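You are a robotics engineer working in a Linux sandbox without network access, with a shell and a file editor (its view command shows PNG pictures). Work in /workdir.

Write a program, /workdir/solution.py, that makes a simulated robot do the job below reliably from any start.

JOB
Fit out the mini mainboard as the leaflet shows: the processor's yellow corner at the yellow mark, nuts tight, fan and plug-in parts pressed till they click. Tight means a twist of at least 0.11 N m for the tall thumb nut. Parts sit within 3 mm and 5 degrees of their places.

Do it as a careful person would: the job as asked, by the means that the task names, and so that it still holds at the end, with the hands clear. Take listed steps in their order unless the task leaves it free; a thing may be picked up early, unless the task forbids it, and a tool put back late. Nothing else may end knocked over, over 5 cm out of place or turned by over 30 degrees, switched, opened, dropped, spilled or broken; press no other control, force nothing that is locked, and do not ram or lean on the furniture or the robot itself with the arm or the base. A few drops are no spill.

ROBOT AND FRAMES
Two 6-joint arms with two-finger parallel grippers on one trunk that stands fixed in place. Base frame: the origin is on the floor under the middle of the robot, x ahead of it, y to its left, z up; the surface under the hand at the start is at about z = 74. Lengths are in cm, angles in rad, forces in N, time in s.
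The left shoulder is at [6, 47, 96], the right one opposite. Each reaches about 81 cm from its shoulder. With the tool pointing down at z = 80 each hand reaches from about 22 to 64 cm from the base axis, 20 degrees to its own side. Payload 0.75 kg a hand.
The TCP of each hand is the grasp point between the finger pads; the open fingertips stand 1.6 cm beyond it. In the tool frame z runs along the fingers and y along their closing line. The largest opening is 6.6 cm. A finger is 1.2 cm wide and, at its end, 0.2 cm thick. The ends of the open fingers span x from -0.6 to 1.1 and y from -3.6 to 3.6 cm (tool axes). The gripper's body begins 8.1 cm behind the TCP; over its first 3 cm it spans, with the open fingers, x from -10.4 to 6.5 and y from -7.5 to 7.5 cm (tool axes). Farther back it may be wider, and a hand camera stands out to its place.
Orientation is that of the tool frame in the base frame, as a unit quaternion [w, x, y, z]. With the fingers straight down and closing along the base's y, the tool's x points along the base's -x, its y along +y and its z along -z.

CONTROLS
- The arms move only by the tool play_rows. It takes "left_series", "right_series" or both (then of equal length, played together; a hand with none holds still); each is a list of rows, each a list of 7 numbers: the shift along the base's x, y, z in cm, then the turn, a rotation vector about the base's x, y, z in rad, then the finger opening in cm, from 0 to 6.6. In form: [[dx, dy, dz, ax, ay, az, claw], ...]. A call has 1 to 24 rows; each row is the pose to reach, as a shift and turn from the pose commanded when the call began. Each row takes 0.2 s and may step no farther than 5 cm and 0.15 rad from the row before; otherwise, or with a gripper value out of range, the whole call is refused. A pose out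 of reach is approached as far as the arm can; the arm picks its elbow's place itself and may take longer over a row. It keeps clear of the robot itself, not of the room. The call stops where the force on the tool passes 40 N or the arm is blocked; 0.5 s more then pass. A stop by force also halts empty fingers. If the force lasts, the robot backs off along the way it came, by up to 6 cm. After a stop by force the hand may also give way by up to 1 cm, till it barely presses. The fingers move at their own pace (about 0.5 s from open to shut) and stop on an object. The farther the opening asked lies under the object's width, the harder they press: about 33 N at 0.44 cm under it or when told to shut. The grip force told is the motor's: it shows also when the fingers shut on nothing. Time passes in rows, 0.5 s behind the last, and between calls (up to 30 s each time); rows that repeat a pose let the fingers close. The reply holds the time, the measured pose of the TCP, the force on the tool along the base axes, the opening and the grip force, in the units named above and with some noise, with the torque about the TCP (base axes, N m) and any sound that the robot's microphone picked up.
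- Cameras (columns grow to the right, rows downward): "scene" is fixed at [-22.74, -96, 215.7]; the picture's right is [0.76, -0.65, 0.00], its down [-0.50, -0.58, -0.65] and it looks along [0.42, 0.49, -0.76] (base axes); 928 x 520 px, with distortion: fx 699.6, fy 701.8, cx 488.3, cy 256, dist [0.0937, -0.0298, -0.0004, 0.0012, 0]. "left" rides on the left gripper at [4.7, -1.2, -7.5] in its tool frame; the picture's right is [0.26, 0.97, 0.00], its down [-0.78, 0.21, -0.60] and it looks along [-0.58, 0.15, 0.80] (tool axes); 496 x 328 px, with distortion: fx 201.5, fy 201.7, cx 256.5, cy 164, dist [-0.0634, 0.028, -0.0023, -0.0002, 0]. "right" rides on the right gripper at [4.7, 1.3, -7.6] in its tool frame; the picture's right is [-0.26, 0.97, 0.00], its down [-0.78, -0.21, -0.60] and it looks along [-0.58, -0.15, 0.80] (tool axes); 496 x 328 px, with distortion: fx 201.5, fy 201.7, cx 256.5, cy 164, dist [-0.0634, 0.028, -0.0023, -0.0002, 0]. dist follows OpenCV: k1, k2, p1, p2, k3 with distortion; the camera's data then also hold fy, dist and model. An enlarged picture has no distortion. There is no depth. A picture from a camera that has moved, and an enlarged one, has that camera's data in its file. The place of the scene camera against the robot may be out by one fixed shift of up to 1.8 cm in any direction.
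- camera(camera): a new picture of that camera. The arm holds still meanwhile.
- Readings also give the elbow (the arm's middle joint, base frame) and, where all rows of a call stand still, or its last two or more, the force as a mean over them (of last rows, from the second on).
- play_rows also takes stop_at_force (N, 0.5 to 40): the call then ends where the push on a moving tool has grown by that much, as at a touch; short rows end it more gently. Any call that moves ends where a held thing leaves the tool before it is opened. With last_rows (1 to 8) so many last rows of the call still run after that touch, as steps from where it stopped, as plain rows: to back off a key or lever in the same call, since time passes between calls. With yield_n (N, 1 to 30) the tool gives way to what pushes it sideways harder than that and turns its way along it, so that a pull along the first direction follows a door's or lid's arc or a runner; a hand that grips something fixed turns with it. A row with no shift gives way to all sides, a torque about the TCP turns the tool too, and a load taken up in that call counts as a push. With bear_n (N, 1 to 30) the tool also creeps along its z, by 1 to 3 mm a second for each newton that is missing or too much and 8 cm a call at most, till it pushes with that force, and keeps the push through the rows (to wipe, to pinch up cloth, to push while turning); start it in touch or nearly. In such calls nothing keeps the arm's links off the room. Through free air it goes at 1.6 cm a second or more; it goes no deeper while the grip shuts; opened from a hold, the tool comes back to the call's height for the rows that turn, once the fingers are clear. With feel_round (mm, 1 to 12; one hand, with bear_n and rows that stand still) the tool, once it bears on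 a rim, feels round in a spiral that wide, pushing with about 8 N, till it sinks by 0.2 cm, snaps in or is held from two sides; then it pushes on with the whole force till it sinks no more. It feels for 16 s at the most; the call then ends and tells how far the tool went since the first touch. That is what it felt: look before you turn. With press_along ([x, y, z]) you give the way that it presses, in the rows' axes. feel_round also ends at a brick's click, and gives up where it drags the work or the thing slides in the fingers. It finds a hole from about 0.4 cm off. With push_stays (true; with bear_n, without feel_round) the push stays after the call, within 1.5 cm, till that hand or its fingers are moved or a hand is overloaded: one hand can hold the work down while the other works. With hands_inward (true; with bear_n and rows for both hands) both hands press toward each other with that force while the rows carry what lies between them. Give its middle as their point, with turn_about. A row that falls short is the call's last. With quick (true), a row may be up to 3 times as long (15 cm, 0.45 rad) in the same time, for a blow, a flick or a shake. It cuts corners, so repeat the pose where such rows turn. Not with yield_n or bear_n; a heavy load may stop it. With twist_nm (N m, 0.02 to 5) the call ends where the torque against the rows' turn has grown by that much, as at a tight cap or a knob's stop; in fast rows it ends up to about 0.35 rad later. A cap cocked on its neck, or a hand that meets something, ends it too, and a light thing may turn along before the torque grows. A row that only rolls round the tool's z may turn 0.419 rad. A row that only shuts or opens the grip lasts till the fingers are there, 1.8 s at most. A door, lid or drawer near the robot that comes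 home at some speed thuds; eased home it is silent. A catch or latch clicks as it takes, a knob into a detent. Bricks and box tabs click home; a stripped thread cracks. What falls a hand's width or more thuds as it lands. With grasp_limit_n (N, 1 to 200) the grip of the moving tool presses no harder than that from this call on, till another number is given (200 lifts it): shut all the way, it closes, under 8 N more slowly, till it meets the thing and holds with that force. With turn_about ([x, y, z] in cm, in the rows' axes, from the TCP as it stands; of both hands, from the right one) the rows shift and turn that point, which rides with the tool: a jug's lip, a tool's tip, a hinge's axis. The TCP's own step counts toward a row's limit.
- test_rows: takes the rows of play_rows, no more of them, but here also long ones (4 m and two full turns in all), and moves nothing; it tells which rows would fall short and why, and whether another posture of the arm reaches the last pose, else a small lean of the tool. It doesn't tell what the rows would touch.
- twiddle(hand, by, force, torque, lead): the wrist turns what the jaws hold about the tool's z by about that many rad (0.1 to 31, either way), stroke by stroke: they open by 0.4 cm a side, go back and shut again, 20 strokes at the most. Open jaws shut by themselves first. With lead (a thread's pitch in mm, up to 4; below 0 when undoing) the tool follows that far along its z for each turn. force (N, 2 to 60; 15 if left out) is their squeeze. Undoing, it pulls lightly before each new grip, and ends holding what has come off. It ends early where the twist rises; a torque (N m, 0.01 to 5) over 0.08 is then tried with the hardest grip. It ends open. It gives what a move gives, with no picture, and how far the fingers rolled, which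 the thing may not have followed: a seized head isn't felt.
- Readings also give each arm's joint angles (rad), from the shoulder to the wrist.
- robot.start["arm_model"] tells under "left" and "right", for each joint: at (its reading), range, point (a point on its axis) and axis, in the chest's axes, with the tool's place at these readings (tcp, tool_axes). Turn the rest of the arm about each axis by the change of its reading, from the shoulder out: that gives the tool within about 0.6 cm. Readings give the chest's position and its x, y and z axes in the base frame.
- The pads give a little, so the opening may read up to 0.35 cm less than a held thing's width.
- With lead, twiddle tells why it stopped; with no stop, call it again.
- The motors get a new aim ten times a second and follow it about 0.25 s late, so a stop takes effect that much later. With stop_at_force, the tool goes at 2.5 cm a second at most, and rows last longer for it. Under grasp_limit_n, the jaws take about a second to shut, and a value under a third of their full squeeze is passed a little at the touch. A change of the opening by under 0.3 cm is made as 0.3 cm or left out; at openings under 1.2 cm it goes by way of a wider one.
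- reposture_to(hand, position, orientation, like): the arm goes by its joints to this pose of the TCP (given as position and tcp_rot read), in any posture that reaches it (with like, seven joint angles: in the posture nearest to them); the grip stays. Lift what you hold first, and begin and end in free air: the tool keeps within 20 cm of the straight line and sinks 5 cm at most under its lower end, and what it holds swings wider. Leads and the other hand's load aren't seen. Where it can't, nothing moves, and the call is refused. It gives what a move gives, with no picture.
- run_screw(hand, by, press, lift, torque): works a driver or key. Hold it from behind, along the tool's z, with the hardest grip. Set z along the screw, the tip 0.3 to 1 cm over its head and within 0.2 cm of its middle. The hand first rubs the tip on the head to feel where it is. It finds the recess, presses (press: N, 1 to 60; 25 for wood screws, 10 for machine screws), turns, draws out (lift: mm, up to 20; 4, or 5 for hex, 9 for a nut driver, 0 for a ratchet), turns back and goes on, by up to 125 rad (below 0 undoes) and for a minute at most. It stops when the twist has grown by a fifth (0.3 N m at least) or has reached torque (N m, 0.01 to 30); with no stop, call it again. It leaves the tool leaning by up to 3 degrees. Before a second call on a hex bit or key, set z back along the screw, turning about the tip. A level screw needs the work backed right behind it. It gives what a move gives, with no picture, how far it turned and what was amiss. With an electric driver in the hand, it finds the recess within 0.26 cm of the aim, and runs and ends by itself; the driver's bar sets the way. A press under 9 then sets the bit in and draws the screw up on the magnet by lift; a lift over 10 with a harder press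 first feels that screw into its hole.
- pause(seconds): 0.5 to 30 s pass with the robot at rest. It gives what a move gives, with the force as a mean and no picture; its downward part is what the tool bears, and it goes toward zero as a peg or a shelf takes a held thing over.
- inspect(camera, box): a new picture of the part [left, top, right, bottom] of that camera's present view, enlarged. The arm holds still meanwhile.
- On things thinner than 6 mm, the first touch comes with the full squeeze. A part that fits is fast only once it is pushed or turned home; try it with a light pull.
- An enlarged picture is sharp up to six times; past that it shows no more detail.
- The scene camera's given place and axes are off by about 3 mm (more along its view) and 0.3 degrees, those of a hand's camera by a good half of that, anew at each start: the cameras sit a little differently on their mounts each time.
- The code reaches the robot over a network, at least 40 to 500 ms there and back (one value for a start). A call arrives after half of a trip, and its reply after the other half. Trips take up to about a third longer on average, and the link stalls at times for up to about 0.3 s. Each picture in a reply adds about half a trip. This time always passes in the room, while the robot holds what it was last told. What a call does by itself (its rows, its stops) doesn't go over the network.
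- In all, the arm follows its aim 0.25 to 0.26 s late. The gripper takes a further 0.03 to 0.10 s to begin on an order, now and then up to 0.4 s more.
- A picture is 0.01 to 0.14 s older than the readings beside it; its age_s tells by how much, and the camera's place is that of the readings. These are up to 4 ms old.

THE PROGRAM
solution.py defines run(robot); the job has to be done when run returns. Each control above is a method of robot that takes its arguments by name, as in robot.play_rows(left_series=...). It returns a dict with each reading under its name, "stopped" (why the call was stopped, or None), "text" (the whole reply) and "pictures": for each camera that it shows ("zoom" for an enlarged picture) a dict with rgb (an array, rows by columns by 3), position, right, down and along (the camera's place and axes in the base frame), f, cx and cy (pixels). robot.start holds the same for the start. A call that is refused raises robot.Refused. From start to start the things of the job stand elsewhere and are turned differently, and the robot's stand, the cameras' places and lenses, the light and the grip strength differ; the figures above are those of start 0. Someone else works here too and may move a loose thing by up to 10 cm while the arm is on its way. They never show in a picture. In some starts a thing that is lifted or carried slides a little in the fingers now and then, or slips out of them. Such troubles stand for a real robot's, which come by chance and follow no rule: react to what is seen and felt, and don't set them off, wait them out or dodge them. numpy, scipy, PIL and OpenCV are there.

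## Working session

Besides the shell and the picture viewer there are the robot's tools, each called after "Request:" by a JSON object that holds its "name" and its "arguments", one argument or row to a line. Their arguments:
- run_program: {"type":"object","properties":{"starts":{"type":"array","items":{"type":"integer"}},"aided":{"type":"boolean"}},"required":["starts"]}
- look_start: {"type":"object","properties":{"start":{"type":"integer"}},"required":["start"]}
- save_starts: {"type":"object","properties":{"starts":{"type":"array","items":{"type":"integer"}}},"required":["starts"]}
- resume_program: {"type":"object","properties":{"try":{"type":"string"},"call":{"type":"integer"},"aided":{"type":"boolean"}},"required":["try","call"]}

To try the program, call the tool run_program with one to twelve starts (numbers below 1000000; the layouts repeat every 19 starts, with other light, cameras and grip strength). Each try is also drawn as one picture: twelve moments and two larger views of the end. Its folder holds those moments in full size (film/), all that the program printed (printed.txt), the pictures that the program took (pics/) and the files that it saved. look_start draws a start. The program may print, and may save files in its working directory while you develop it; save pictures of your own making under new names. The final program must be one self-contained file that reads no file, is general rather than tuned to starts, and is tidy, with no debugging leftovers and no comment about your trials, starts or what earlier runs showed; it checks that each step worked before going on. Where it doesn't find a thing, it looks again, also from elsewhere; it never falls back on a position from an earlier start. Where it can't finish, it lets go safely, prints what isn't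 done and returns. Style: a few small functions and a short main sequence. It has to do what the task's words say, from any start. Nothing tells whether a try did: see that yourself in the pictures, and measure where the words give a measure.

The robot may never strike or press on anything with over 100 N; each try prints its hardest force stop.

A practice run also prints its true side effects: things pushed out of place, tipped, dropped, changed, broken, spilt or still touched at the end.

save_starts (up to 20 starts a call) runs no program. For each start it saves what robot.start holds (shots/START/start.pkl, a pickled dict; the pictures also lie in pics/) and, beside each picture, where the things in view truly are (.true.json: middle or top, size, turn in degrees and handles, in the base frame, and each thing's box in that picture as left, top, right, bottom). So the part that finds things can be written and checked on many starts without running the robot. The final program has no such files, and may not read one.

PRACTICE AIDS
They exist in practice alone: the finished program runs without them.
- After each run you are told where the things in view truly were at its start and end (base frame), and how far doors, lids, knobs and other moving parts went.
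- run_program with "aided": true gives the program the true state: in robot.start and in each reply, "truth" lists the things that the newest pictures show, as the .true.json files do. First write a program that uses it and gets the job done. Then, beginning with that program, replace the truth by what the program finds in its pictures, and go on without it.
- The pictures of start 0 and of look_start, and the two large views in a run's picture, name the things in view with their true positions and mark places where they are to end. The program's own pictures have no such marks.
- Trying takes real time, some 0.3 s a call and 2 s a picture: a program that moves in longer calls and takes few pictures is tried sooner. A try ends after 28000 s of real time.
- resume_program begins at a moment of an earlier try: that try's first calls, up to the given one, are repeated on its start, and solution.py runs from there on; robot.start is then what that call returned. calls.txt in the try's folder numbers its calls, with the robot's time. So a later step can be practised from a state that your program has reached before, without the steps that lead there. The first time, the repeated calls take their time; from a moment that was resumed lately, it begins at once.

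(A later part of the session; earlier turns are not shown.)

```bash
cd /workdir; cat src/8_plan.py src/7_world.py; cat src/3_shapes.py
```

```text
Hold = namedtuple('Hold', 'frame width half_across half_high leans cost rough', defaults=(0, False))
Part = namedtuple('Part', 'fold holds rim inside free rest clicks')
LEANS, ALL_ROUND = np.linspace(-.96, .96, 13), np.linspace(-np.pi, np.pi, 40, endpoint=False)


def hold(yaw, width, low, high, half_across=9., leans=LEANS, along=0):
    """A band on two opposite faces of a part within which the fingertips may lie."""
    frame = pose(turn=Z * yaw) @ pose((along, 0, (low + high) / 2))
    return Hold(frame, width, half_across, (high - low) / 2, leans, .15 * abs(along))


def square_holds(width, low, high):
    return [hold(0, width, low, high), hold(np.pi / 2, width, low, high)]


DRIVE_HOLDS = [*(hold(0, 2.2, .55, 1.2, along=along) for along in (0, 2)),  # the skew holds reach farther
               *(Hold(pose((along, 0, .8), X * .26), 2.38, 9, .3, LEANS, 1, True) for along in (-2, 0, 2))]
NUT_HOLDS = [hold(0, 1.97, 1.95, 3.45, .7, ALL_ROUND), Hold(pose(Z * 1.65, X * np.pi / 2), 3.3, .55, .5, [0]),
             *(Hold(pose(Z * 2.6, X * skew), 2.3, .7, .75, np.pi / 2 + LEANS[[1, 2, 3, -4, -3, -2]], .5, True) for skew in (-.42, .42))]
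MEMORY_HOLDS = [hold(np.pi / 2, .68, 1.9, 3.2, along=along)._replace(rough=along > 1) for along in (0, 1, 2.5, 4)]
PARTS = {  # heights over the seat: a miss lands at `rim`, a hit gets below `inside`, is let go at `free` and stays below `rest`
    'processor': Part(1, square_holds(3.16, .28, .58), .19, .1, 0, .04, False),
    'heat sink': Part(2, square_holds(2.6, .55, 1.69), .25, .19, 0, .17, True),
    'drive': Part(2, DRIVE_HOLDS, .25, .19, 0, .17, True),
    'radio': Part(2, [hold(0, 2.8, .35, .6), hold(np.pi / 2, 1.6, .35, .6)], .25, .19, 0, .17, True),
    'spacer': Part(24, [hold(0, 1.23, .3, 1.2, .55, ALL_ROUND)], 2.6, 2.3, 1.5, .1, False),
    'cooler': Part(2, square_holds(5.48, 1.7, 2.79), 1.4, 1.1, .2, .1, False),
    'nut': Part(24, NUT_HOLDS, 1.24, 1.05, .65, .8, False),
    'fan': Part(4, [hold(0, 5, .45, 1.2)], .23, .18, 0, .17, True),
    'memory': Part(2, MEMORY_HOLDS, .51, .3, 0, .17, False)}
PLAY = .9  # how much wider than a part the fingers open
NUT_OPENING, PITCH = 3.1, .07


def grasp(hold, lean, flip=0):
    """The tool's pose in a part's frame, with the fingertips as deep in the hold as they may go."""
    c, s = abs(np.cos(lean)) + 1e-9, abs(np.sin(lean)) + 1e-9
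    depth = min((hold.half_across - c / 2) / s, (hold.half_high - s / 2) / c)
    return hold.frame @ upright((0, 0, 0), 0, lean) @ pose(Z * (depth - TIP), Z * flip) @ inv(FINGERS)


def gripper_points(opening):
    """Points on the gripper in the tool frame, each with the number of the margin that it should keep."""
    depths = TIP - np.array([0, .4, .9, 1.5, 2.2, 3, 4, 5.1, 6, 6.8])
    half, inner, outer = (np.interp(-depths, -FINGER_LEVELS[:, 0], FINGER_LEVELS[:, k]) for k in (1, 2, 3))
    fingers = [np.c_[u * half, side * (y + opening / 2), depths]
               for u in np.linspace(-1, 1, 5) for y in (inner, outer) for side in (-1, 1)]
    body = [grid(*(np.linspace(a, b, int((b - a) / 2.6) + 2) for a, b in zip(*solid.corners[[0, -1]]))).reshape(-1, 3)
            for solid in GRIPPER]
    points = np.vstack([apply(FINGERS, np.vstack(fingers)), *body])
    return points, 1 + (points[:, 2] < -1) + (points[:, 2] < -5.5)


def strain(hand, poses):
    """How awkward each tool pose is for the arm; infinite where it is out of reach."""
    q = np.array([hand.joints(shifted(poses, Z * up)) for up in (0, 5)])
    within = ((q > (-2.5, -1.5, .33, -2.4, .25, -2.9)) & (q < (2.5, 1.215, 2.9, 2.4, 2.05, 2.9))).all((0, 2))
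    stretch = np.interp(q[0, :, 1] + max(hand.offsets[1], 0), (.8, 1.05, 1.25), (0, .12, 1))
    stretch += np.interp(q[0, :, 1], (1.16, 1.215), (0, 2)) + np.interp(q[..., 2].min(0), (.33, .38, .6, .9), (2.5, 1, .3, 0))
    cost = np.where(within, stretch + .05 * q[0, :, 3] ** 2 + .01 * q[0, :, 5] ** 2, np.inf)
    near, outer = within & (poses[:, 0, 3] < 42), corners([*GRIPPER, *finger_shape(3)[2:]])
    for T in poses[near], forward(hand.side, q[0, near]):
        points = outer @ T[:, :3, :3].transpose(0, 2, 1) + T[:, None, :3, 3]
        cost[near] += np.maximum(np.minimum(PLATFORM_EDGE - points[..., 0], PLATFORM_TOP - points[..., 2]).max(1) + .5, 0)
    return cost


def crowding(relief, poses, opening):
    """How near the gripper comes to things in each tool pose; infinite where it would be well within them."""
    points, margins = gripper_points(opening)
    within, near = relief.depth(poses, points, 0), relief.depth(poses, points, margins)
    return np.where(within < 1, np.clip(near, 0, 1) + 8 * np.maximum(within, 0), np.inf)


def tilt(poses):
    return np.arccos(np.clip(-poses[..., 2, 2], -1, 1))


def costs(hands, relief, poses, opening, care):
    """The cost of each tool pose for each hand. `care` weighs a leaning tool."""
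    total = np.full((len(hands), len(poses)), np.inf)
    some = np.flatnonzero((tilt(poses) < 1) & (np.abs(poses[:, 2, 1]) < .4))
    total[:, some] = [strain(hand, poses[some]) for hand in hands]
    some = np.flatnonzero(np.isfinite(total).any(0))
    total[:, some] += care[some] * tilt(poses[some]) ** 2 + 4 * poses[some, 2, 1] ** 2 + crowding(relief, poses[some], opening)
    return total


def free_places(world, relief, step):
    """Poses on clear spots of the bench in which a part can be put down to be taken anew."""
    solids, fold = step.solids, PARTS[step.kind].fold
    rests = np.array([*turns(24 // fold, fold) @ resting(solids), *turns(12)[:12 * (fold > 4)] @ resting(solids, SIDE)])
    radius = np.linalg.norm(corners(solids, rests[-1])[:, :2], axis=1).max()
    spots = apply(world.table, grid(np.arange(radius + 2, 32, 1.5), np.arange(-42, 42, 1.5), [0]).reshape(-1, 3))
    places = np.array([shifted(rests, spot) for spot in spots])
    clear = relief.depth(places.reshape(-1, 4, 4), cloud(solids, .4), 3).reshape(len(spots), -1) < 1.45
    remoteness = np.linalg.norm((spots - [33, 0, TABLE]) * (1.5, 1, 0), axis=1) - 12 * clear.mean(1) + 999 * ~clear.any(1)
    chosen = []
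    for _ in range(10):
        nearest = remoteness.argmin()
        chosen += list(places[nearest, clear[nearest]])
        remoteness[np.linalg.norm(spots - spots[nearest], axis=1) < 6] = np.inf
    return chosen


class Route:
    """The cheapest way to bring a part to its seat: by one grasp, or by several with stops between them.

    A rough hold leads to a stop only. Stops are on the bench, but memory, which would fall over there, stops in its slot."""

    def __init__(self, world, step):
        self.world, part = world, PARTS[step.kind]
        self.relief, self.twins = Relief(world.scene()), turns(part.fold)
        self.grasps = [(np.array([grasp(hold, lean, flip) for lean in hold.leans for flip in (0, np.pi)]), hold)
                       for hold in part.holds]
        seat = shifted(levelled(world.board, TABLE) @ step.T, Z * part.free)
        stops, toll = ([seat], 1.7) if step.kind == 'memory' else (free_places(world, self.relief, step), .7)
        self.places = np.array([seat, *stops])
        self.is_seat = np.arange(len(self.places)) == 0
        cost = self.rate(self.relief, self.places, self.grasps, self.is_seat).min(2)
        self.after_place = np.where(self.is_seat, 0, np.inf)
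        for _ in range(4):
            self.after_grasp = (cost + self.after_place[:, None]).min(1)
            self.after_place[1:] = (cost + self.after_grasp[:, None]).min((0, 2))[1:] + toll

    def rate(self, relief, places, grasps, is_seat):
        """Costs by hand, place, twin of the part's pose there, and grasp."""
        rated = []
        for poses, hold in grasps:
            tools = places[:, None, None] @ self.twins[:, None] @ poses
            seated = np.repeat(is_seat, tools[0].size // 16)
            cost = costs(self.world.hands, relief, tools.reshape(-1, 4, 4), hold.width + PLAY, 1 + seated) + hold.cost
            cost[:, seated & hold.rough] = np.inf
            rated.append(cost.reshape(-1, *tools.shape[:3]))
        return np.concatenate(rated, -1)

    def whim(self, shape):
        """Extra costs that make the choice a different one after each setback."""
        return np.random.default_rng(self.world.setbacks).uniform(0, .15 * self.world.setbacks, shape)

    def take(self, thing):
        """The cost, the hand, the tool's pose in the part's frame and the hold of the best grasp on a loose part."""
        relief = Relief(self.world.scene(thing), min(TABLE, corners(thing.solids, thing.T)[:, 2].min()))
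        tools = self.twins[:, None] @ np.concatenate([poses for poses, _ in self.grasps])
        cost = self.rate(relief, thing.T[None], self.grasps, [False])[:, 0] + self.after_grasp[:, None]
        cost += [.1 * np.minimum(angle(hand.pose, thing.T @ tools) * 8, 2) for hand in self.world.hands]
        cost += self.whim(cost.shape[::2])[:, None]
        hand, twin, number = np.unravel_index(cost.argmin(), cost.shape)
        holds = [hold for poses, hold in self.grasps for _ in poses]
        return cost.min(), self.world.hands[hand], tools[twin, number], holds[number]

    def put(self, hand, anew):
        """Whether the held part is to go to its seat now, and the pose in which it is best let go."""
        cost = self.rate(self.relief, self.places, [(inv(hand.held.T)[None], hand.held.hold)], self.is_seat)
        cost = cost[self.world.hands.index(hand), ..., 0] + self.after_place[:, None]
        cost[1:] += self.whim((len(cost) - 1, 1)) - 9 * anew
        if np.isinf(cost.min()):
            return False, hand.held.origin
        place, twin = np.unravel_index(cost.argmin(), cost.shape)
        return np.allclose(self.places[place], self.places[0]), self.places[place] @ self.twins[twin]


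def best_press(world, step):
    """The hand and the tool's pose, in the part's frame, with which the shut fingers press on the middle of its top."""
    tools, top = [], corners(step.solids)[:, 2].max()
    for yaw in np.arange(8) * np.pi / 4:
        for lean in LEANS[1:-1]:
            T = upright((0, 0, 0), yaw, lean)
            tools.append(shifted(T, Z * top - apply(T, np.array([.5 * np.sign(round(lean, 2)), 0, TIP]))) @ inv(FINGERS))
    poses = world.board @ step.T @ np.array(tools)
    cost = costs(world.hands, Relief(world.scene(step)), poses, 0, np.full(len(poses), 2))
    cost += [.1 * angle(hand.pose, poses) for hand in world.hands]
    hand, number = np.unravel_index(cost.argmin(), cost.shape)
    if np.isinf(cost.min()):
        raise Setback(f"the {step.kind} can't be pressed")
    return world.hands[hand], tools[number]


def best_stroke(world, step):
    """The hand and the row of tool poses, in the nut's frame, that turn it farthest with the least lean."""
    relief, tries = Relief(world.scene(step)), []
    for lean in np.linspace(-.8, .8, 17):
        tools = turns(48)[::-1] @ grasp(hold(0, 0, 2.55, 3.3), lean)
        poses = world.board @ step.T @ tools
        for hand, cost in zip(world.hands, costs(world.hands, relief, poses, NUT_OPENING, np.zeros(len(poses)))):
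            q = hand.joints(poses)
            smooth = (cost < .9) & (np.roll(cost, -1) < .9) & (np.abs(np.roll(q, -1, 0) - q).max(1) < .35)
            lengths = [np.argmin([*np.roll(smooth, -first), False]) for first in range(len(poses))]
            row = (np.argmax(lengths) + np.arange(max(lengths) + 1)) % len(poses)
            if len(row) > 4:
                tries.append(((hand, tools[row]), min(len(row), 23) / 22 - abs(lean) - .05 * (lean < 0) - .6 * cost[row].mean()))
    if not tries:
        raise Setback("the nut can't be turned")
    return best(tries)[0]
TILES = [((0, 0), 1), ((0, 0), .4), ((.3, 0), .4), ((.6, 0), .4)]


class Thing:
    """A part or a rack. `T` is its pose on the bench, or in the tool while it is held, or on the board once it is there."""

    def __init__(self, kind, T):
        self.kind, self.solids, self.T = kind, SHAPES[kind], T
        self.width, self.hold, self.origin, self.fast = 0, None, None, False


class World:
    """What is known about the bench."""

    def __init__(self, robot):
        self.hands = [Hand(robot, side) for side in SHOULDERS]
        self.board = self.watched = self.table = pose()  # `watched` is the board as the idle hand sees it
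        self.fixed, self.loose, self.mounted, self.due = [], [], [], []
        self.board_lost, self.thing_lost, self.setbacks = False, True, 0

    def other(self, hand):
        return self.hands[hand is self.hands[0]]

    def on_board(self, T):
        return np.abs(apply(inv(self.board), T[:3, 3])[:2]).max() < 9

    def parts(self, board, but=None):
        return [(thing.solids, board @ thing.T) for thing in self.mounted if thing is not but]

    def scene(self, but=None):
        return [*self.fixed, (BOARD, self.board), *self.parts(self.board, but),
                *((thing.solids, thing.T) for thing in self.loose if thing is not but)]


def register(world, seer, views, board, shift=0., slide=0.):
    """The board's pose as views from one place show it, if the camera may be off by `shift` and the board by `slide`."""
    doubt = np.hstack([spread_about(board, seer.pose, shift, shift / 25), slide * np.diag([1, 1, 0, 0, 0, .08])[:, [0, 1, 5]]])
    return fit(BOARD, board, doubt[:, doubt.any(0)], views, [(BENCH[0], board), *world.parts(board)], 4 + (shift > .3))


def overlook(world, hand, aside):
    """Views of one hand's half of the bench. Those that show the board are set right by it."""
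    views = []
    hand.grip(1.2)
    for number in range(len(OUTLOOKS)):
        travel(world, hand, outlook(hand, number, aside))
        new = [hand.snap(*tile) for tile in TILES]
        board, share = register(world, hand, new, levelled(world.board, TABLE), .4, .2)
        for view in new if share > .6 else ():
            right = levelled(world.board, TABLE) @ inv(board)
            view.T, view.covers = right @ view.T, [(solids, right @ T) for solids, T in view.covers]
        views += new
    travel(world, hand, hand.home)
    return views


def furnish(world, views):
    """Finds the bench's edges and the leaflet on its stand."""
    world.table = find_table(views[::len(TILES)])
    leaflet = world.table @ pose(X * 30.2)
    for doubt, some in (((1.5, 2.5, 0, 0, 0, .03), views[::len(TILES)]), ((.5, .5, 0, 0, 0, .01), views)):
        leaflet, _ = fit(SHAPES['leaflet'], leaflet, np.array(doubt), some, [BENCH], 5)
    world.fixed = [([box(TABLE_DEPTH / 2, 0, TABLE_DEPTH / 2 - 1.2, TABLE_HALF - 1.2, -2, -.3, (1, 1, 1))], world.table),
                   ([box(TABLE_DEPTH + 3, 0, 3, 90, 0, 80)], world.table), (hidden(SHAPES['leaflet'], .4), leaflet)]


def take_stock(world, views):
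    """Finds the racks and all parts that aren't on the board yet."""
    before, world.loose = world.loose, []
    backdrops = [Backdrop(view, world.scene()) for view in views]
    area = apply(world.table, grid(np.arange(0, TABLE_DEPTH, CELL), np.arange(-TABLE_HALF, TABLE_HALF, CELL), [0])[:, :, 0])
    kinds = [step.kind for step in world.due if step not in world.mounted] + ['memory rack', 'peg rack', 'stand']
    for kind in sorted(kinds, key=list(LIES).index):
        hints = [thing.T for thing in before if thing.kind == kind]
        hints += [thing.T @ hint for thing in world.loose for hint in HINTS.get((thing.kind, kind), ())]
        T, share = find(backdrops, kind, area, world.scene(), hints)
        if share > .38 and (share > .6 or not world.on_board(T)):
            world.loose.append(Thing(kind, T))
            for backdrop in backdrops:
                backdrop.add([(SHAPES[kind], T)])


def survey(world):
    aside = CHANCE.uniform(-2, 2, 3) * bool(world.fixed)
    views = [view for hand in world.hands for view in overlook(world, hand, aside)]
    if not world.fixed:
        furnish(world, views)
    take_stock(world, views)
    world.thing_lost = False
TABLE = 74.0
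GREEN, WHITE, DARK, BLACK = (.41, .6, .47), (1.42, 1.39, 1.37), (.44, .45, .46), (.2, .2, .2)
YELLOW, METAL, DULL = (1.5, 1.35, .6), (1.15, 1.13, 1.1), (.62, .62, .62)
WOOD, DARK_WOOD = ((1.2, .93, .63), (.62, .47, .33)), ((.92, .72, .5), (.6, .43, .27))
PURPLE = (.66, .5, .9), (.38, .29, .52)
CORNERS = [(-1, -1), (-1, 1), (1, 1), (1, -1)]
SOCKET = np.array([-2.2, 1.2])
STUDS = [SOCKET + 3.75 * np.array(corner) for corner in CORNERS]
SLOTS, PEGS = (5., 7.3), (-7.2, -2.4, 2.4, 7.2)


def mark(x, y, leg, z):
    return prism([(x, y), (x + leg, y), (x, y + leg)], z, z + .005, YELLOW)


def board_shape():
    z, mirror, plastic = 1.36, (.22, .37, .29), (.33, .33, .34)
    shape = [box(0, 0, 9.29, 9.29, 0, .57, DARK, (.28, .28, .28), cut=.3), box(0, 0, 8.48, 8.48, 1.15, z, GREEN, cut=.1),
             mark(-5.3, -1.15, .92, z), box(5.9, -7.75, 1.5, .45, z, 2.43, WHITE, DULL),
             box(*SOCKET, 1.92, 1.92, z, 1.5, WHITE), box(*SOCKET, 1.745, 1.745, z, 1.505, (1.05, .88, .42)),
             *rim(*SOCKET, 1.92, 1.92, .2, z, 1.69, WHITE, (.75, .75, .75)),
             box(2.6, -6.2, 1.54, 1.54, z, 1.745, WHITE, DULL), box(-7.2, 1.2, 1.04, 1.64, z, 1.85, plastic, BLACK),
             box(-3.6, -6.2, 4.23, 1.33, z, 1.75, plastic, BLACK)]
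    for x in SLOTS:
        shape += [box(x, .8, .34, 6.7, z, 2.01, (.3, .3, .3), (.13, .13, .13))]
        shape += [box(x, .8 + end, .335, .245, z, 2.24, WHITE, DULL) for end in (-6.945, 6.945)]
    for x, half, top in (-6.6, .79, 2.72), (-4.5, .74, 2.82), (-2.4, .79, 2.02), (-.21, .73, 2.82), (1.99, .58, 2.32):
        shape += [box(x, 7.65, half, .84, z, top, METAL, mirror)]
    shape += [drum(-4.39 + .8 * k, 5.79, .27, z, 2.16, METAL, mirror, n=10) for k in range(6)]
    shape += [drum(8 * i, 8 * j, .24, z, 1.54, METAL, n=10) for i, j in CORNERS]
    return shape + [drum(*stud, .2, z, 3.88, METAL, DULL, n=10) for stud in STUDS]


def cooler_shape():
    shape = [box(0, 0, 2.7, 2.58, .46, .8, DULL, DULL), box(0, 0, 1.5, 1.5, 0, .46)]
    shape += [box(x, 0, .07, 2.58, .8, 2.79, METAL, (.55, .55, .55)) for x in np.linspace(-2.63, 2.63, 14)]
    for i, j in CORNERS:
        x, y = (i + j) / 2, (i - j) / 2
        shape += [box(2.65 * x, 2.65 * y, .09 + 1.3 * abs(y), .09 + 1.3 * abs(x), 2.4, 3.02, METAL, DULL),
                  drum(3.75 * i, 3.75 * j, .69, .46, .62, METAL, DULL),
                  drum(3.75 * i, 3.75 * j, .25, .62, .625, (.4, .4, .4), n=12),
                  prism([(i * (a + s), j * (a - s)) for a in (2, 3.45) for s in (-.34, .34)], .46, .619, METAL, DULL)]
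    return shape


def finger_shape(width, grow=0, colour=(.18, .18, .18)):
    """Both fingers in the tool frame; `grow` thickens them."""
    rings = [[(i * (half + grow), y + width / 2, z + grow) for i in (-1, 1) for y in (inner - grow, outer + grow)]
             for z, half, inner, outer in FINGER_LEVELS]
    return [Solid(apply(FINGERS, np.vstack(part) * (1, side, 1)), shade, shade)
            for part, shade in ((rings[:2], colour), (rings[1:], None)) for side in (-1, 1)]


def hidden(solids, grow):
    """The same solids, a little larger, to stand for a thing whose pose isn't sure."""
    return [Solid(s.corners + grow * np.sign(s.corners - s.middle)) for s in solids]


FINGERS, TIP = pose((.27, 0, .2), Y * .063), 1.44
FINGER_LEVELS = np.array([(TIP, .5, 0, .18), (-3.7, 1.9, .48, 2.45), (-4.5, 2.7, .72, 2.64), (-5.25, 2.75, .72, 2.64),
                          (-7.4, 1.8, .95, 2.6)])  # height, half width, inner face, outer face
GRIPPER = [box(5.25, 0, 1.3, 3, -9.2, -6.8), box(0, 0, 2.6, 7.5, -10.5, -8.1), box(-4, 0, 6.5, 5, -14, -10.5),
           box(0, 0, 3.5, 4, -24, -10.5)]
PLATFORM_EDGE, PLATFORM_TOP = 19.5, 84.5  # of the robot's own body, with the distance that the arms keep from it
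BENCH = ([box(0, 0, 300, 300, -2, -.5, (1, 1, 1))], pose(Z * TABLE))
TABLE_DEPTH, TABLE_HALF = 49.2, 49.2
BOARD = board_shape()
FINS = {'heat sink': X * .31, 'drive': Y * .347, 'cooler': X * .405}
SHAPES = {
    'processor': [box(0, 0, 1.88, 1.88, 0, .135, (.38, .63, .46)),
                  box(0, 0, 1.58, 1.58, .135, .58, (1.3, 1.28, 1.25), (.45, .6, .5), cut=.11), mark(-1.425, -1.425, 1.275, .58)],
    'heat sink': [box(0, 0, 1.3, 1.3, 0, .5, (.7, .5, .15), (.5, .38, .14))]
    + [box(x, 0, .06, 1.3, .5, 1.69, (1.21, 1.02, .52), (.5, .35, .1)) for x in np.linspace(-1.24, 1.24, 9)],
    'drive': [box(0, 0, 3.99, 1.09, 0, .35, (.18, .28, .23)), box(0, 0, 3.76, 1.1, .35, .7, (.1, .2, .48), (.2, .3, .55))]
    + [box(0, y, 3.76, .06, .7, 1.2, (.38, .55, .96), (.15, .27, .55)) for y in np.linspace(-1.04, 1.04, 7)],
    'radio': [box(0, 0, .8, 1.4, 0, .62, *PURPLE), box(0, 0, .67, 1.085, .62, 1.21, *PURPLE),
              box(0, 0, .495, .795, 1.25, 1.255, (1.28,) * 3)],
    'spacer': [drum(0, 0, .615, 0, 1.2, (1.42, .87, .48), (.8, .45, .25)),
               drum(0, 0, .24, -.005, 1.205, (.48, .2, .08), (.48, .2, .08), n=12)],
    'cooler': cooler_shape(),
    'nut': [drum(0, 0, .54, 0, 2.1, (.27, .27, .29), BLACK), drum(0, 0, .985, 2.1, 3.3, (.33, .34, .38), BLACK, taper=.045)],
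    'fan': [box(0, 0, 2.5, 2.5, 0, 1.2, (.38, .38, .39), (.25, .25, .26), cut=.25), drum(0, 0, 2.3, 1.2, 1.205),
            drum(0, 0, .85, 1.2, 1.21, (1.25, 1.25, 1.25))]
    + [drum(2.065 * i, 2.065 * j, .155, 1.2, 1.205, (.09, .09, .09), n=10) for i, j in CORNERS],
    'memory': [Solid([(i * x, j * y, z) for x, y, z in ((.34, 6.35, .68), (.34, 6.35, 3.1), (.2, 6.15, 3.3)) for i, j in CORNERS],
                     (1., .3, .35), (.52, .14, .15)), box(0, 0, .07, 6.65, 0, .68, (1., .8, .4), (.4, .34, .12))],
    'board': BOARD,
    'leaflet': [Solid([(x, y, z) for y in (-20.9, 20.9) for x, z in ((0, 0), (15.2, 26.4), (18.6, 0))], WHITE, WHITE)],
    'memory rack': [box(0, 0, 3.24, 5.7, 0, .55, *DARK_WOOD)]
    + [box(2.1 * i, 4.45 * j, .6, .9, .55, 1.2, *DARK_WOOD) for i, j in CORNERS],
    'peg rack': [box(0, 0, 1.42, 8.83, 0, .74, *WOOD)] + [drum(0, y, .18, .74, 1.85, *WOOD, n=8) for y in PEGS],
    'stand': [box(0, 0, 2.5, 2.5, 0, .5, *WOOD), box(0, 0, 1.6, 1.6, .5, 1.39)],
}
```

```bash
cd /workdir; cat src/5_find.py src/2_vision.py
```

```text
CELL = .4
UP, SIDE = np.zeros(3), Y * np.pi / 2
LIES = {  # turn, height, count and fold of the turns about the vertical; easy kinds and usual ways to lie come first
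    'memory': [(UP, .6, 18, 2), (SIDE, 0, 36, 1)], 'peg rack': [(UP, 0, 24, 2)], 'memory rack': [(UP, 0, 16, 2)],
    'drive': [(UP, 0, 16, 2)], 'radio': [(UP, 0, 12, 2)], 'fan': [(UP, 0, 6, 4)], 'cooler': [(UP, 0, 16, 2)],
    'stand': [(UP, 0, 6, 4)], 'processor': [(UP, 0, 24, 1)], 'heat sink': [(UP, 0, 12, 2)],
    'spacer': [(UP, 0, 1, 1), (SIDE, 0, 6, 2)], 'nut': [(SIDE, 0, 20, 1), (UP, 0, 1, 1), (2 * SIDE, 0, 1, 1)]}
RACKS = {'memory': .6, 'processor': 1.4, 'nut': .74}  # how high parts rest on their racks
HINTS = {('memory', 'memory rack'): [pose((x, 0, -.6)) for x in (-2.1, 2.1)],
         ('stand', 'processor'): pose(Z * 1.4) @ turns(4), ('peg rack', 'nut'): [pose((0, y, .74)) for y in PEGS]}


class Relief:
    """The heights of a scene on a fine grid: as they are, and widened by each of the margins."""
    ORIGIN, STEP, MARGINS = np.array([-10, -90]), .2, np.array([0, .2, .6, 1.2])

    def __init__(self, scene, floor=TABLE):
        self.heights = np.full((4, 550, 900), floor, np.float32)
        for solids, T in scene:
            for solid in solids:
                self.paint(solid, T)
        for k, cells in enumerate(np.rint(self.MARGINS / self.STEP).astype(int)):
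            disc = cv2.getStructuringElement(cv2.MORPH_ELLIPSE, (2 * cells + 1,) * 2)
            self.heights[k] = cv2.dilate(self.heights[0], disc) + max(0, self.MARGINS[k] - .2)

    def cells(self, points):
        cell = np.rint((points[..., :2] - self.ORIGIN) / self.STEP).astype(int)
        return np.moveaxis(np.clip(cell, 0, np.array(self.heights.shape[1:]) - 1), -1, 0)

    def paint(self, solid, T):
        rows, columns = (np.arange(c.min(), c.max() + 1) for c in self.cells(apply(T, solid.corners)))
        normals = solid.planes[:, :3] @ T[:3, :3].T
        beyond = (grid(rows, columns) * self.STEP + self.ORIGIN) @ normals[:, :2].T + solid.planes[:, 3] - normals @ T[:3, 3]
        up = normals[:, 2] > -1e-6
        z = (.05 - beyond) / np.where(up, np.maximum(normals[:, 2], 1e-6), normals[:, 2])
        top, patch = z[..., up].min(-1), (0, *np.ix_(rows, columns))
        self.heights[patch] = np.maximum(self.heights[patch], (top - .05) * (top > z[..., ~up].max(-1)))

    def at(self, points, margin=0):
        return self.heights[(margin, *self.cells(points))]

    def depth(self, poses, points, margins):
        """For each pose, how far the deepest of the points lies within things, or within its margin about them."""
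        depths = [[]]
        for first in range(0, len(poses), 500):
            placed = points @ poses[first:first + 500, :3, :3].transpose(0, 2, 1) + poses[first:first + 500, None, :3, 3]
            depths.append((self.at(placed, margins) - placed[..., 2]).max(1))
        return np.concatenate(depths)


class Backdrop:
    """Knows where a view differs from the things that have been found so far."""

    def __init__(self, view, scene):
        self.view, self.shape = view, tuple((view.size[::-1] + 2) // 3)
        self.pixels = grid(*map(np.arange, self.shape)).reshape(-1, 2)[:, ::-1] * 3.
        self.far, self.expected = np.full(len(self.pixels), np.inf), np.full((len(self.pixels), 3), np.nan)
        self.add([*scene, *view.covers])
        colours = view.rgb[::3, ::3].reshape(-1, 3)
        bare = (self.expected == 1).all(1) & (mismatch(colours, np.ones(3)) < .8)
        if bare.sum() > 500:
            view.rgb /= np.median(colours[bare], 0)
        light = np.log(view.rgb.mean(2) + .15)
        ripple = cv2.GaussianBlur(light, (0, 0), .7) - cv2.GaussianBlur(light, (0, 0), 2)
        self.rough = cv2.GaussianBlur(ripple ** 2, (0, 0), 1.5)[::3, ::3].ravel() / .06 ** 2
        self.seen = cv2.GaussianBlur(view.rgb, (0, 0), .7)[::3, ::3].reshape(-1, 3)
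        self.seen[view.glare[::3, ::3].ravel()] = np.nan

    def add(self, scene):
        for solids, T in scene:
            if len(solids) < 3 or self.view.shows(corners(solids, T)).any():
                far, colour, _ = trace(self.view, self.pixels, [(solids, T)])
                nearer = far < self.far
                self.far[nearer], self.expected[nearer] = far[nearer], colour[nearer]

    def seek(self, solids, glare=.4):
        """Rates each pixel by how much better the colours of a thing would explain it."""
        palette = {shade for s in solids if s.colour
                   for shade in (s.colour, s.sides or s.colour, tuple(np.minimum(np.add(s.colour, glare), 1.5)))}
        striking = self.rough + (np.maximum(self.seen.mean(1) - 1.2, 0) / .25) ** 2
        odd = np.minimum(mismatch(self.seen, self.expected) + striking * (self.expected == 1).all(1), 1)
        some = odd > .15
        miss = np.min([mismatch(self.seen[some], np.array(colour)) for colour in palette], 0)
        self.gain = np.where(np.isnan(odd), np.nan, -.3)
        self.gain[some] = odd[some] - np.minimum(1.5 * miss, 1.1) - .25


def vote(backdrops, points):
    """The mean rating of the points over all views that show them; sharp views count most."""
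    total, count = np.zeros(points.shape[:-1]), np.full(points.shape[:-1], 8.)
    for b in backdrops:
        shown = b.view.shows(points)
        column, row = np.rint(b.view.project(points[shown]) / 3).astype(int).T
        cell, distance = row * b.shape[1] + column, np.linalg.norm(points[shown] - b.view.T[:3, 3], axis=1)
        weight = (np.isfinite(b.gain[cell]) & (distance < b.far[cell] + 1)) * (b.view.f / distance) ** 3
        total[shown] += np.nan_to_num(b.gain[cell]) * weight
        count[shown] += weight
    return total / count


def resting(solids, turn=(0, 0, 0), height=0):
    """The pose of a thing that is turned like this and has its middle over the origin."""
    T = pose(turn=turn)
    return shifted(T, [*-middle(solids, T)[:2], height - corners(solids, T)[:, 2].min()])


def guesses(backdrops, solids, rests, seed):
    """Slides a thing's silhouette about the seed in each of the given poses. Gives the likeliest ones."""
    view = max((b.view for b in backdrops), key=lambda v: v.sharpness(seed[None])[0])
    size = np.ptp(corners(solids), axis=0).max()
    steps = np.linspace(-1, 1, 11) * (.8 + .2 * size)
    shifts = grid(steps, steps, [0]).reshape(-1, 1, 3)
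    disc = CHANCE.uniform(-.75, .75, (1200, 2)) * size * view.f / np.linalg.norm(seed - view.T[:3, 3])
    found = []
    for rest in rests:
        T = shifted(rest, seed * (1, 1, 0) + Z * TABLE)
        pixels = view.project(middle(solids, T)) + disc
        far, colour, _ = trace(view, pixels, [(solids, T)])
        hit = np.flatnonzero(np.isfinite(colour[:, 0]))
        if len(hit):
            points = view.T[:3, 3] + view.rays(pixels[hit[:70]]) * far[hit[:70], None]
            worth = vote(backdrops, points + shifts).mean(1) * len(hit)
            found.append((worth.max(), shifted(T, shifts[worth.argmax(), 0])))
    return [T for worth, T in sorted(found, key=lambda f: -f[0]) if worth > 0][:3]


def doubt_of(kind, T, shift, height):
    """How far a thing that rests at about this pose may be off it. Nuts lie at a slant, and memory leans in its slot."""
    solids, slant = SHAPES[kind], {'nut': .2, 'memory': .04}.get(kind, .01)
    return spread_about(T, pose(middle(solids, T)), (shift, shift, height + slant), (slant, slant, .1))


def bedded(kind, T):
    """The pose near T in which a thing rests flat on the bench, or on its rack."""
    solids, axis = SHAPES[kind], T[:3, 2]
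    flat = unit(axis * ((0, 0, 1) if abs(axis[2]) > .7 else (1, 1, 0)))
    T = pose(middle(solids, T), np.cross(axis, flat)) @ shifted(T, -middle(solids, T))
    height = corners(solids, T)[:, 2].min() - TABLE
    return shifted(T, Z * (min(0, RACKS.get(kind, 0), key=lambda floor: abs(floor - height)) - height))


def by_fins(kind, T, share, views, scene):
    """A finned part also fits one fin aside of its place. Gives the best of the neighbouring fits."""
    starts = [T @ pose(way * FINS[kind]) for way in (-1, 1) if kind in FINS]
    return best([(T, share), *(fit(SHAPES[kind], start, np.repeat([.07, .015], 3), views, scene, 3) for start in starts)])


def fit_loose(kind, T, shift, views, scene):
    """Fits a loose thing freely and as resting flat. The latter is preferred, since one camera tells little of depth."""
    T, share = by_fins(kind, *fit(SHAPES[kind], T, doubt_of(kind, T, shift, .25), views, scene, 4), views, scene)
    flat = bedded(kind, T)
    doubt = spread_about(flat, pose(middle(SHAPES[kind], flat)), (.2, .2, .06), (.01, .01, .03))
    flat, flat_share = fit(SHAPES[kind], flat, doubt, views, scene, 4)
    return (flat, flat_share) if flat_share > share - .07 else (T, share)


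def refined(views, kind, T, scene):
    """Fits a thing in the views from the place that shows most of it, and if that fails, from the next best."""
    points, places, tries = corners(SHAPES[kind], T), {}, [(T, 0)]
    points = points[np.r_[points.argmin(0), points.argmax(0)]]
    for view in views:
        if view.shows(points).any():
            places.setdefault(view.place, []).append(view)
    for together in sorted(places.values(), key=lambda some: -np.max([v.sharpness(points) for v in some], 0).sum())[:2]:
        if tries[-1][1] < .7:
            tries.append(fit(SHAPES[kind], T, doubt_of(kind, T, .4, .1), together, scene, 5))
    return best(tries)


def find(backdrops, kind, area, scene, hints=()):
    """Looks for one more thing of a kind, first at the hinted poses. Gives its pose and how sure that is."""
    solids, views, relief = SHAPES[kind], [b.view for b in backdrops], Relief(scene)
    size = np.sort(np.ptp(corners(solids), axis=0))
    for b in backdrops:
        b.seek(solids)
    points = area + Z * middle(solids, resting(solids, *LIES[kind][0][:2]))[2]
    points[..., 2] += np.minimum(relief.at(area) - TABLE, 1.4) * (size[2] < 6)
    heat = cv2.GaussianBlur(np.maximum(vote(backdrops, points), 0), (0, 0), size[1] * .3 / CELL)
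    tries = [(None, 0)]

    def consider(T, handicap=0.):
        T, share = refined(views, kind, T, scene)
        buried = relief.at(middle(solids, T), 1) > middle(solids, T)[2] + .3
        tries.append((T, share - handicap - .5 * buried))

    for T in hints:
        if vote(backdrops, middle(solids, T)[None]) > -.1:
            consider(T)
    for _ in range(6):
        seed = points.reshape(-1, 3)[heat.argmax()]
        if heat.max() < .05 or best(tries)[1] > .75:
            break
        heat[np.linalg.norm(points - seed, axis=-1) < .6 * size[2] + .5] = 0
        near = [b for b in backdrops if b.view.shows(around(seed, size[2] * .3)).any()]
        support = np.median(relief.at(around(seed, 1), 1)) - TABLE
        for number, (turn, height, count, fold) in enumerate(LIES[kind]):
            for floor in {height, max(height, support * (.3 < support < 7))}:
                for T in guesses(near, solids, turns(count, fold) @ resting(solids, turn, floor), seed):
                    consider(T, .2 * (number > 0))
    return best(tries)


def find_table(views):
    """The pose of the middle of the bench's front edge: the one that has grey within its edges and none outside."""
    origin, step = np.array([10, -80]), .25
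    area = grid(np.arange(origin[0], 90, step), np.arange(origin[1], 80, step), [TABLE])[:, :, 0]
    total, count = 0, 1e-6
    for view in views:
        pixels = view.project(area)
        shown = view.inside(pixels, 2) & (pixels[..., 1] < .4 * view.size[1])
        total, count = total + shown * np.exp(-2 * mismatch(view.colours(pixels), np.ones(3))), count + shown
    grey = np.where(count > .5, total / count, .5)
    edge = np.array([(0, y, 1, 0) for y in np.linspace(-47, 47, 30)]
                    + [(x, side * TABLE_HALF, 0, -side) for x in np.linspace(2, 20, 10) for side in (-1, 1)])
    places, tries = grid(np.arange(15, 45, step), np.arange(-22, 22, step)).reshape(-1, 1, 2), []
    for yaw in np.linspace(-.05, .05, 11):
        worth = 0
        for inward in (-2, -.5, .5, 2):
            probes = places + (edge[:, :2] + inward * edge[:, 2:]) @ spin(Z, yaw)[:2, :2].T
            worth += np.sign(inward) * grey[tuple(np.rint((probes - origin) / step).astype(int).T)].mean(0)
        tries.append((pose((*places[worth.argmax(), 0], TABLE), Z * yaw), worth.max()))
    return best(tries)[0]
class View:
    """An undistorted picture with the pose of its camera."""

    def __init__(self, picture, T, white=(150, 150, 150)):
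        self.rgb = picture['rgb'].astype(np.float32) / np.float32(white)
        self.glare = picture['rgb'].min(2) > 238
        self.f, self.centre = picture['f'], np.array([picture['cx'], picture['cy']]) - 0.5
        self.size = np.array(self.rgb.shape[1::-1])
        self.T, self.place, self.covers = T, tuple(np.rint(T[:3, 3])), []

    def project(self, points):
        p = apply(inv(self.T), points)
        return p[..., :2] / np.maximum(p[..., 2:], 0.01) * self.f + self.centre

    def rays(self, pixels):
        return unit(np.c_[(pixels - self.centre) / self.f, np.ones(len(pixels))]) @ self.T[:3, :3].T

    def inside(self, pixels, margin=0):
        return ((pixels >= margin) & (pixels <= self.size - 1 - margin)).all(-1)

    def shows(self, points):
        return self.inside(self.project(points), 2)

    def sharpness(self, points):
        """Pixels per cm at each point, and none where it is out of view or behind a finger."""
        pixels, distance = self.project(points), np.linalg.norm(points - self.T[:3, 3], axis=1)
        shown = self.inside(pixels, 8)
        return self.f / distance * (shown & (trace(self, pixels, self.covers)[0] > distance) if shown.any() else shown)

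    def colours(self, pixels):
        return cv2.remap(self.rgb, pixels.astype(np.float32), None, cv2.INTER_LINEAR, borderMode=cv2.BORDER_REPLICATE)


def trace(view, pixels, scene):
    """Distance, expected colour (nan if unknown) and surface normal along the pixels' rays."""
    rays = view.rays(pixels)
    far = np.full(len(rays), np.inf)
    colour, normal = np.full((len(rays), 3), np.nan), np.zeros((len(rays), 3))
    for solids, T in scene:
        eye, ways = apply(inv(T), view.T[:3, 3]), rays @ T[:3, :3]
        for solid in solids:
            to = solid.middle - eye
            near = np.flatnonzero((ways @ to) ** 2 > to @ to - solid.radius ** 2)
            if not len(near):
                continue
            slope = ways[near] @ solid.planes[:, :3].T
            t = -(solid.planes[:, :3] @ eye + solid.planes[:, 3]) / (slope + 1e-12)
            entry = np.where(slope < 0, t, -np.inf)
            face, first = entry.argmax(1), entry.max(1)
            hit = (first > 0) & (first < np.where(slope < 0, np.inf, t).min(1)) & (first < far[near])
            near, faces = near[hit], solid.planes[face[hit], :3] @ T[:3, :3].T
            far[near], normal[near] = first[hit], faces
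            colour[near] = shade(solid, faces)
    return far, colour, normal


def shade(solid, normals):
    if solid.colour is None:
        return np.nan
    top = np.clip(normals[:, 2:], 0, 1)
    side = 0.7 * np.array(solid.colour) if solid.sides is None else np.array(solid.sides)
    return np.where(top > 0.95, solid.colour, top * solid.colour + (1 - top) * side)


def outline(view, solids, T, scene):
    """Points on the visible edges of a thing, their normals in the picture and the colours on both sides."""
    eye = apply(inv(T), view.T[:3, 3])
    rows = []
    for k, solid in enumerate(solids):
        a, b = solid.corners[solid.ends.T]
        facing = np.einsum('eij,ej->ei', solid.faces, eye - a) > 0
        sharp = (solid.faces[:, 0] * solid.faces[:, 1]).sum(1) < 0.6
        shown = np.flatnonzero((facing[:, 0] != facing[:, 1]) | facing.all(1) & sharp)
        step = 4 * np.linalg.norm(eye - solid.middle) / view.f
        count = np.ceil(np.linalg.norm(b - a, axis=1)[shown] / step).astype(int)
        edge = np.repeat(shown, count)
        part = np.concatenate([(np.arange(n) + 0.5) / n for n in count] + [[]])[:, None]
        rows.append(np.c_[a[edge] + part * (b - a)[edge], unit(b - a)[edge], edge * 0 + k, solid.ends[edge], part])
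    rows = np.vstack(rows)
    rows = rows[view.inside(view.project(apply(T, rows[:, :3])), 4)]
    points = apply(T, rows[:, :3])
    pixels = view.project(points)
    along = unit(view.project(apply(T, rows[:, :3] + 0.01 * rows[:, 3:6])) - pixels)
    across = along[:, ::-1] * (1, -1)
    probes = pixels + np.array([-0.1, 0.1, -1.5, 1.5])[:, None, None] * across
    far, colour, normal = trace(view, probes.reshape(-1, 2), [(solids, T), *scene, *view.covers])
    far, colour, normal = far.reshape(4, -1), colour.reshape(4, -1, 3), normal.reshape(4, -1, 3)
    depth = np.linalg.norm(points - view.T[:3, 3], axis=1)
    seen = np.abs(far[:2] - depth).min(0) < 0.03
    seen &= far[:2].min(0) > depth - 0.03
    clean = (np.abs(colour[:2] - colour[2:]).max((0, 2)) < 0.08)
    keep = seen & clean & (np.linalg.norm(colour[3] - colour[2], axis=1) > 0.1)
    return rows[keep], pixels[keep], across[keep], colour[2][keep], colour[3][keep]


def edge_scores(view, pixels, across, before, after, reach):
    """How well the picture matches each expected colour step, at shifts of -reach..reach pixels."""
    shifts = np.arange(-reach - 3, reach + 3.1, 0.5)
    lines = pixels[:, None] + shifts[:, None] * across[:, None]
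    aside = across[:, None, ::-1] * (1, -1)
    line = sum(view.colours(lines + s * aside) for s in (-1.2, 0, 1.2)) / 3
    step = (after - before)[:, None]
    size = np.linalg.norm(step, axis=2)
    slope = ((line[:, 8:-4] - line[:, 4:-8]) * step).sum(2) / size
    miss = mismatch(line[:, 1:-11], before[:, None], .9) + mismatch(line[:, 11:-1], after[:, None], .9)
    strength = np.maximum(slope, 0) / (0.3 * size + 0.05)
    return strength / (1 + strength) * 2 / (1 + miss) * view.inside(lines[:, 6:-6], 2), slope


def mismatch(seen, expected, shadow=.55):
    """Squared colour distance that forgives brightness more than hue, and darkness as far as `shadow` says."""
    d = np.log((seen + 0.15) / (expected + 0.15))
    light = d.mean(-1)
    return (light / np.where(light < 0, shadow, .55)) ** 2 + (((d - light[..., None]) / 0.35) ** 2).sum(-1)


def motion(view, T, points, across):
    """Pixels across each edge per unit of the thing's own shift and turn."""
    here = view.project(apply(T, points))
    return np.stack([((view.project(apply(nudged(T, d), points)) - here) * across).sum(1)
                     for d in np.eye(6) * 1e-4], 1) * 1e4


def peaks(score, slope, reach):
    """Sub-pixel places of the edges along each line, with their scores."""
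    left, mid, right = slope[:, :-2], slope[:, 1:-1], slope[:, 2:]
    top = (mid > left) & (mid >= right)
    place = np.arange(-reach + 0.5, reach, 0.5) + 0.25 * (right - left) / np.where(top, 2 * mid - left - right, 1)
    return np.where(top, place, 0), np.where(top, score[:, 1:-1], 0)


def scale(view, T, rows):
    """Pixels per cm at the edge points."""
    return view.f / np.linalg.norm(apply(T, rows[:, :3]) - view.T[:3, 3], axis=1)


def reliance(view, T, rows, across):
    """Weights of edge points. Those on one side of one solid share their error, so they share one vote."""
    group = rows[:, 6].astype(int) * 4 + np.rint(np.arctan2(*across.T) * 4 / np.pi).astype(int) % 4
    return 2 / (np.bincount(group)[group] + 12) / (.4 ** 2 + (.012 * scale(view, T, rows)) ** 2)


def fit(solids, start, spread, views, scene=(), rounds=4):
    """Fits a thing's pose to its edges. `spread` (6 x n) spans the doubt about `start`, in its own axes.

    Gives the pose and the share of its edges that were found."""
    spread = np.diag(spread) if np.ndim(spread) == 1 else spread
    n = spread.shape[1]
    state, share = np.zeros(n), 0
    for turn in range(rounds):
        T = nudged(start, spread @ state)
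        edges = [(view, *outline(view, solids or view.shape, T, scene)) for view in views]
        edges = [e for e in edges if len(e[1])]
        if sum(len(e[1]) for e in edges) < 12:
            return T, 0
        J = np.vstack([motion(view, T, rows[:, :3], across) for view, rows, _, across, *_ in edges]) @ spread
        trust = np.concatenate([reliance(view, T, rows, across) for view, rows, _, across, *_ in edges])
        slack = np.concatenate([np.maximum(.02 * scale(view, T, rows), 1) for view, rows, *_ in edges])[:, None]
        width = 0.35 ** turn
        reach = int(np.clip(3 * width * np.percentile(np.linalg.norm(J, axis=1), 80), 2 + 2 * slack.max(), 60))
        score, slope = map(np.vstack, zip(*[edge_scores(e[0], *e[2:], reach) for e in edges]))
        move = search(score, J, trust, state, width, reach) if turn < rounds - 1 else np.zeros(n)
        place, worth = peaks(score, slope, reach)
        for tolerance in (3, 2, 1.5, 1.5, 1.2, 1.2):
            miss = place - (J @ move)[:, None]
            weight = worth / (1 + (miss / tolerance / slack) ** 2) ** 2
            chosen = np.arange(len(J)), weight.argmax(1)
            weight, miss = weight[chosen] * trust, miss[chosen]
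            move += np.linalg.solve(J.T @ (J * weight[:, None]) + np.eye(n), J.T @ (weight * miss) - state - move)
        state = state + move
        share = np.average((np.abs(miss) < 1.5 * slack[:, 0]) & (worth[chosen] > 0.25), weights=trust)
    return nudged(start, spread @ state), share


def best(tries):
    return max(tries, key=lambda attempt: attempt[1])


def fit_about(solids, start, spread, views, scene, shifts):
    """Fits a thing from where it is thought to be and, if that finds too few of its edges, from shifted places too."""
    first = fit(solids, start, spread, views, scene, 5)
    others = [fit(solids, shifted(start, by), spread, views, scene, 5) for by in shifts if first[1] < .7]
    return best([first, *(other for other in others if other[1] > first[1] + .05)])


def search(score, J, trust, state, width, reach):
    """The move that lays most edge points on matching steps, by ever narrower random sampling."""
    chance = np.random.default_rng(0)
    some = chance.choice(len(J), 300, p=trust / trust.sum())
    score, J = score[some], J[some]
    score = cv2.dilate(score.astype(np.float32), np.ones((1, 3)))
    moves = chance.normal(size=(1500, len(state))) * width
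    moves[0] = 0
    for blur in (reach / 6, reach / 12, reach / 24, 0.3):
        soft = cv2.GaussianBlur(score, (0, 1), 2 * max(blur, 0.3), borderType=cv2.BORDER_CONSTANT)
        columns = np.clip(np.rint((moves @ J.T + reach) * 2).astype(int), 0, score.shape[1] - 1)
        worth = soft[np.arange(len(J)), columns].mean(1)
        worth *= 1 - 0.008 * ((state + moves) ** 2).sum(1)
        elite = moves[np.argsort(-worth)[:30]]
        sharpness = J.T @ J / len(J) / max(blur, 0.5) ** 2 + np.eye(len(state)) * 4 / width ** 2
        jumps = chance.normal(size=(900, len(state))) @ np.linalg.cholesky(np.linalg.inv(sharpness)).T
        moves = np.vstack([elite, np.repeat(elite, 30, 0) + jumps])
    return elite[0]
```

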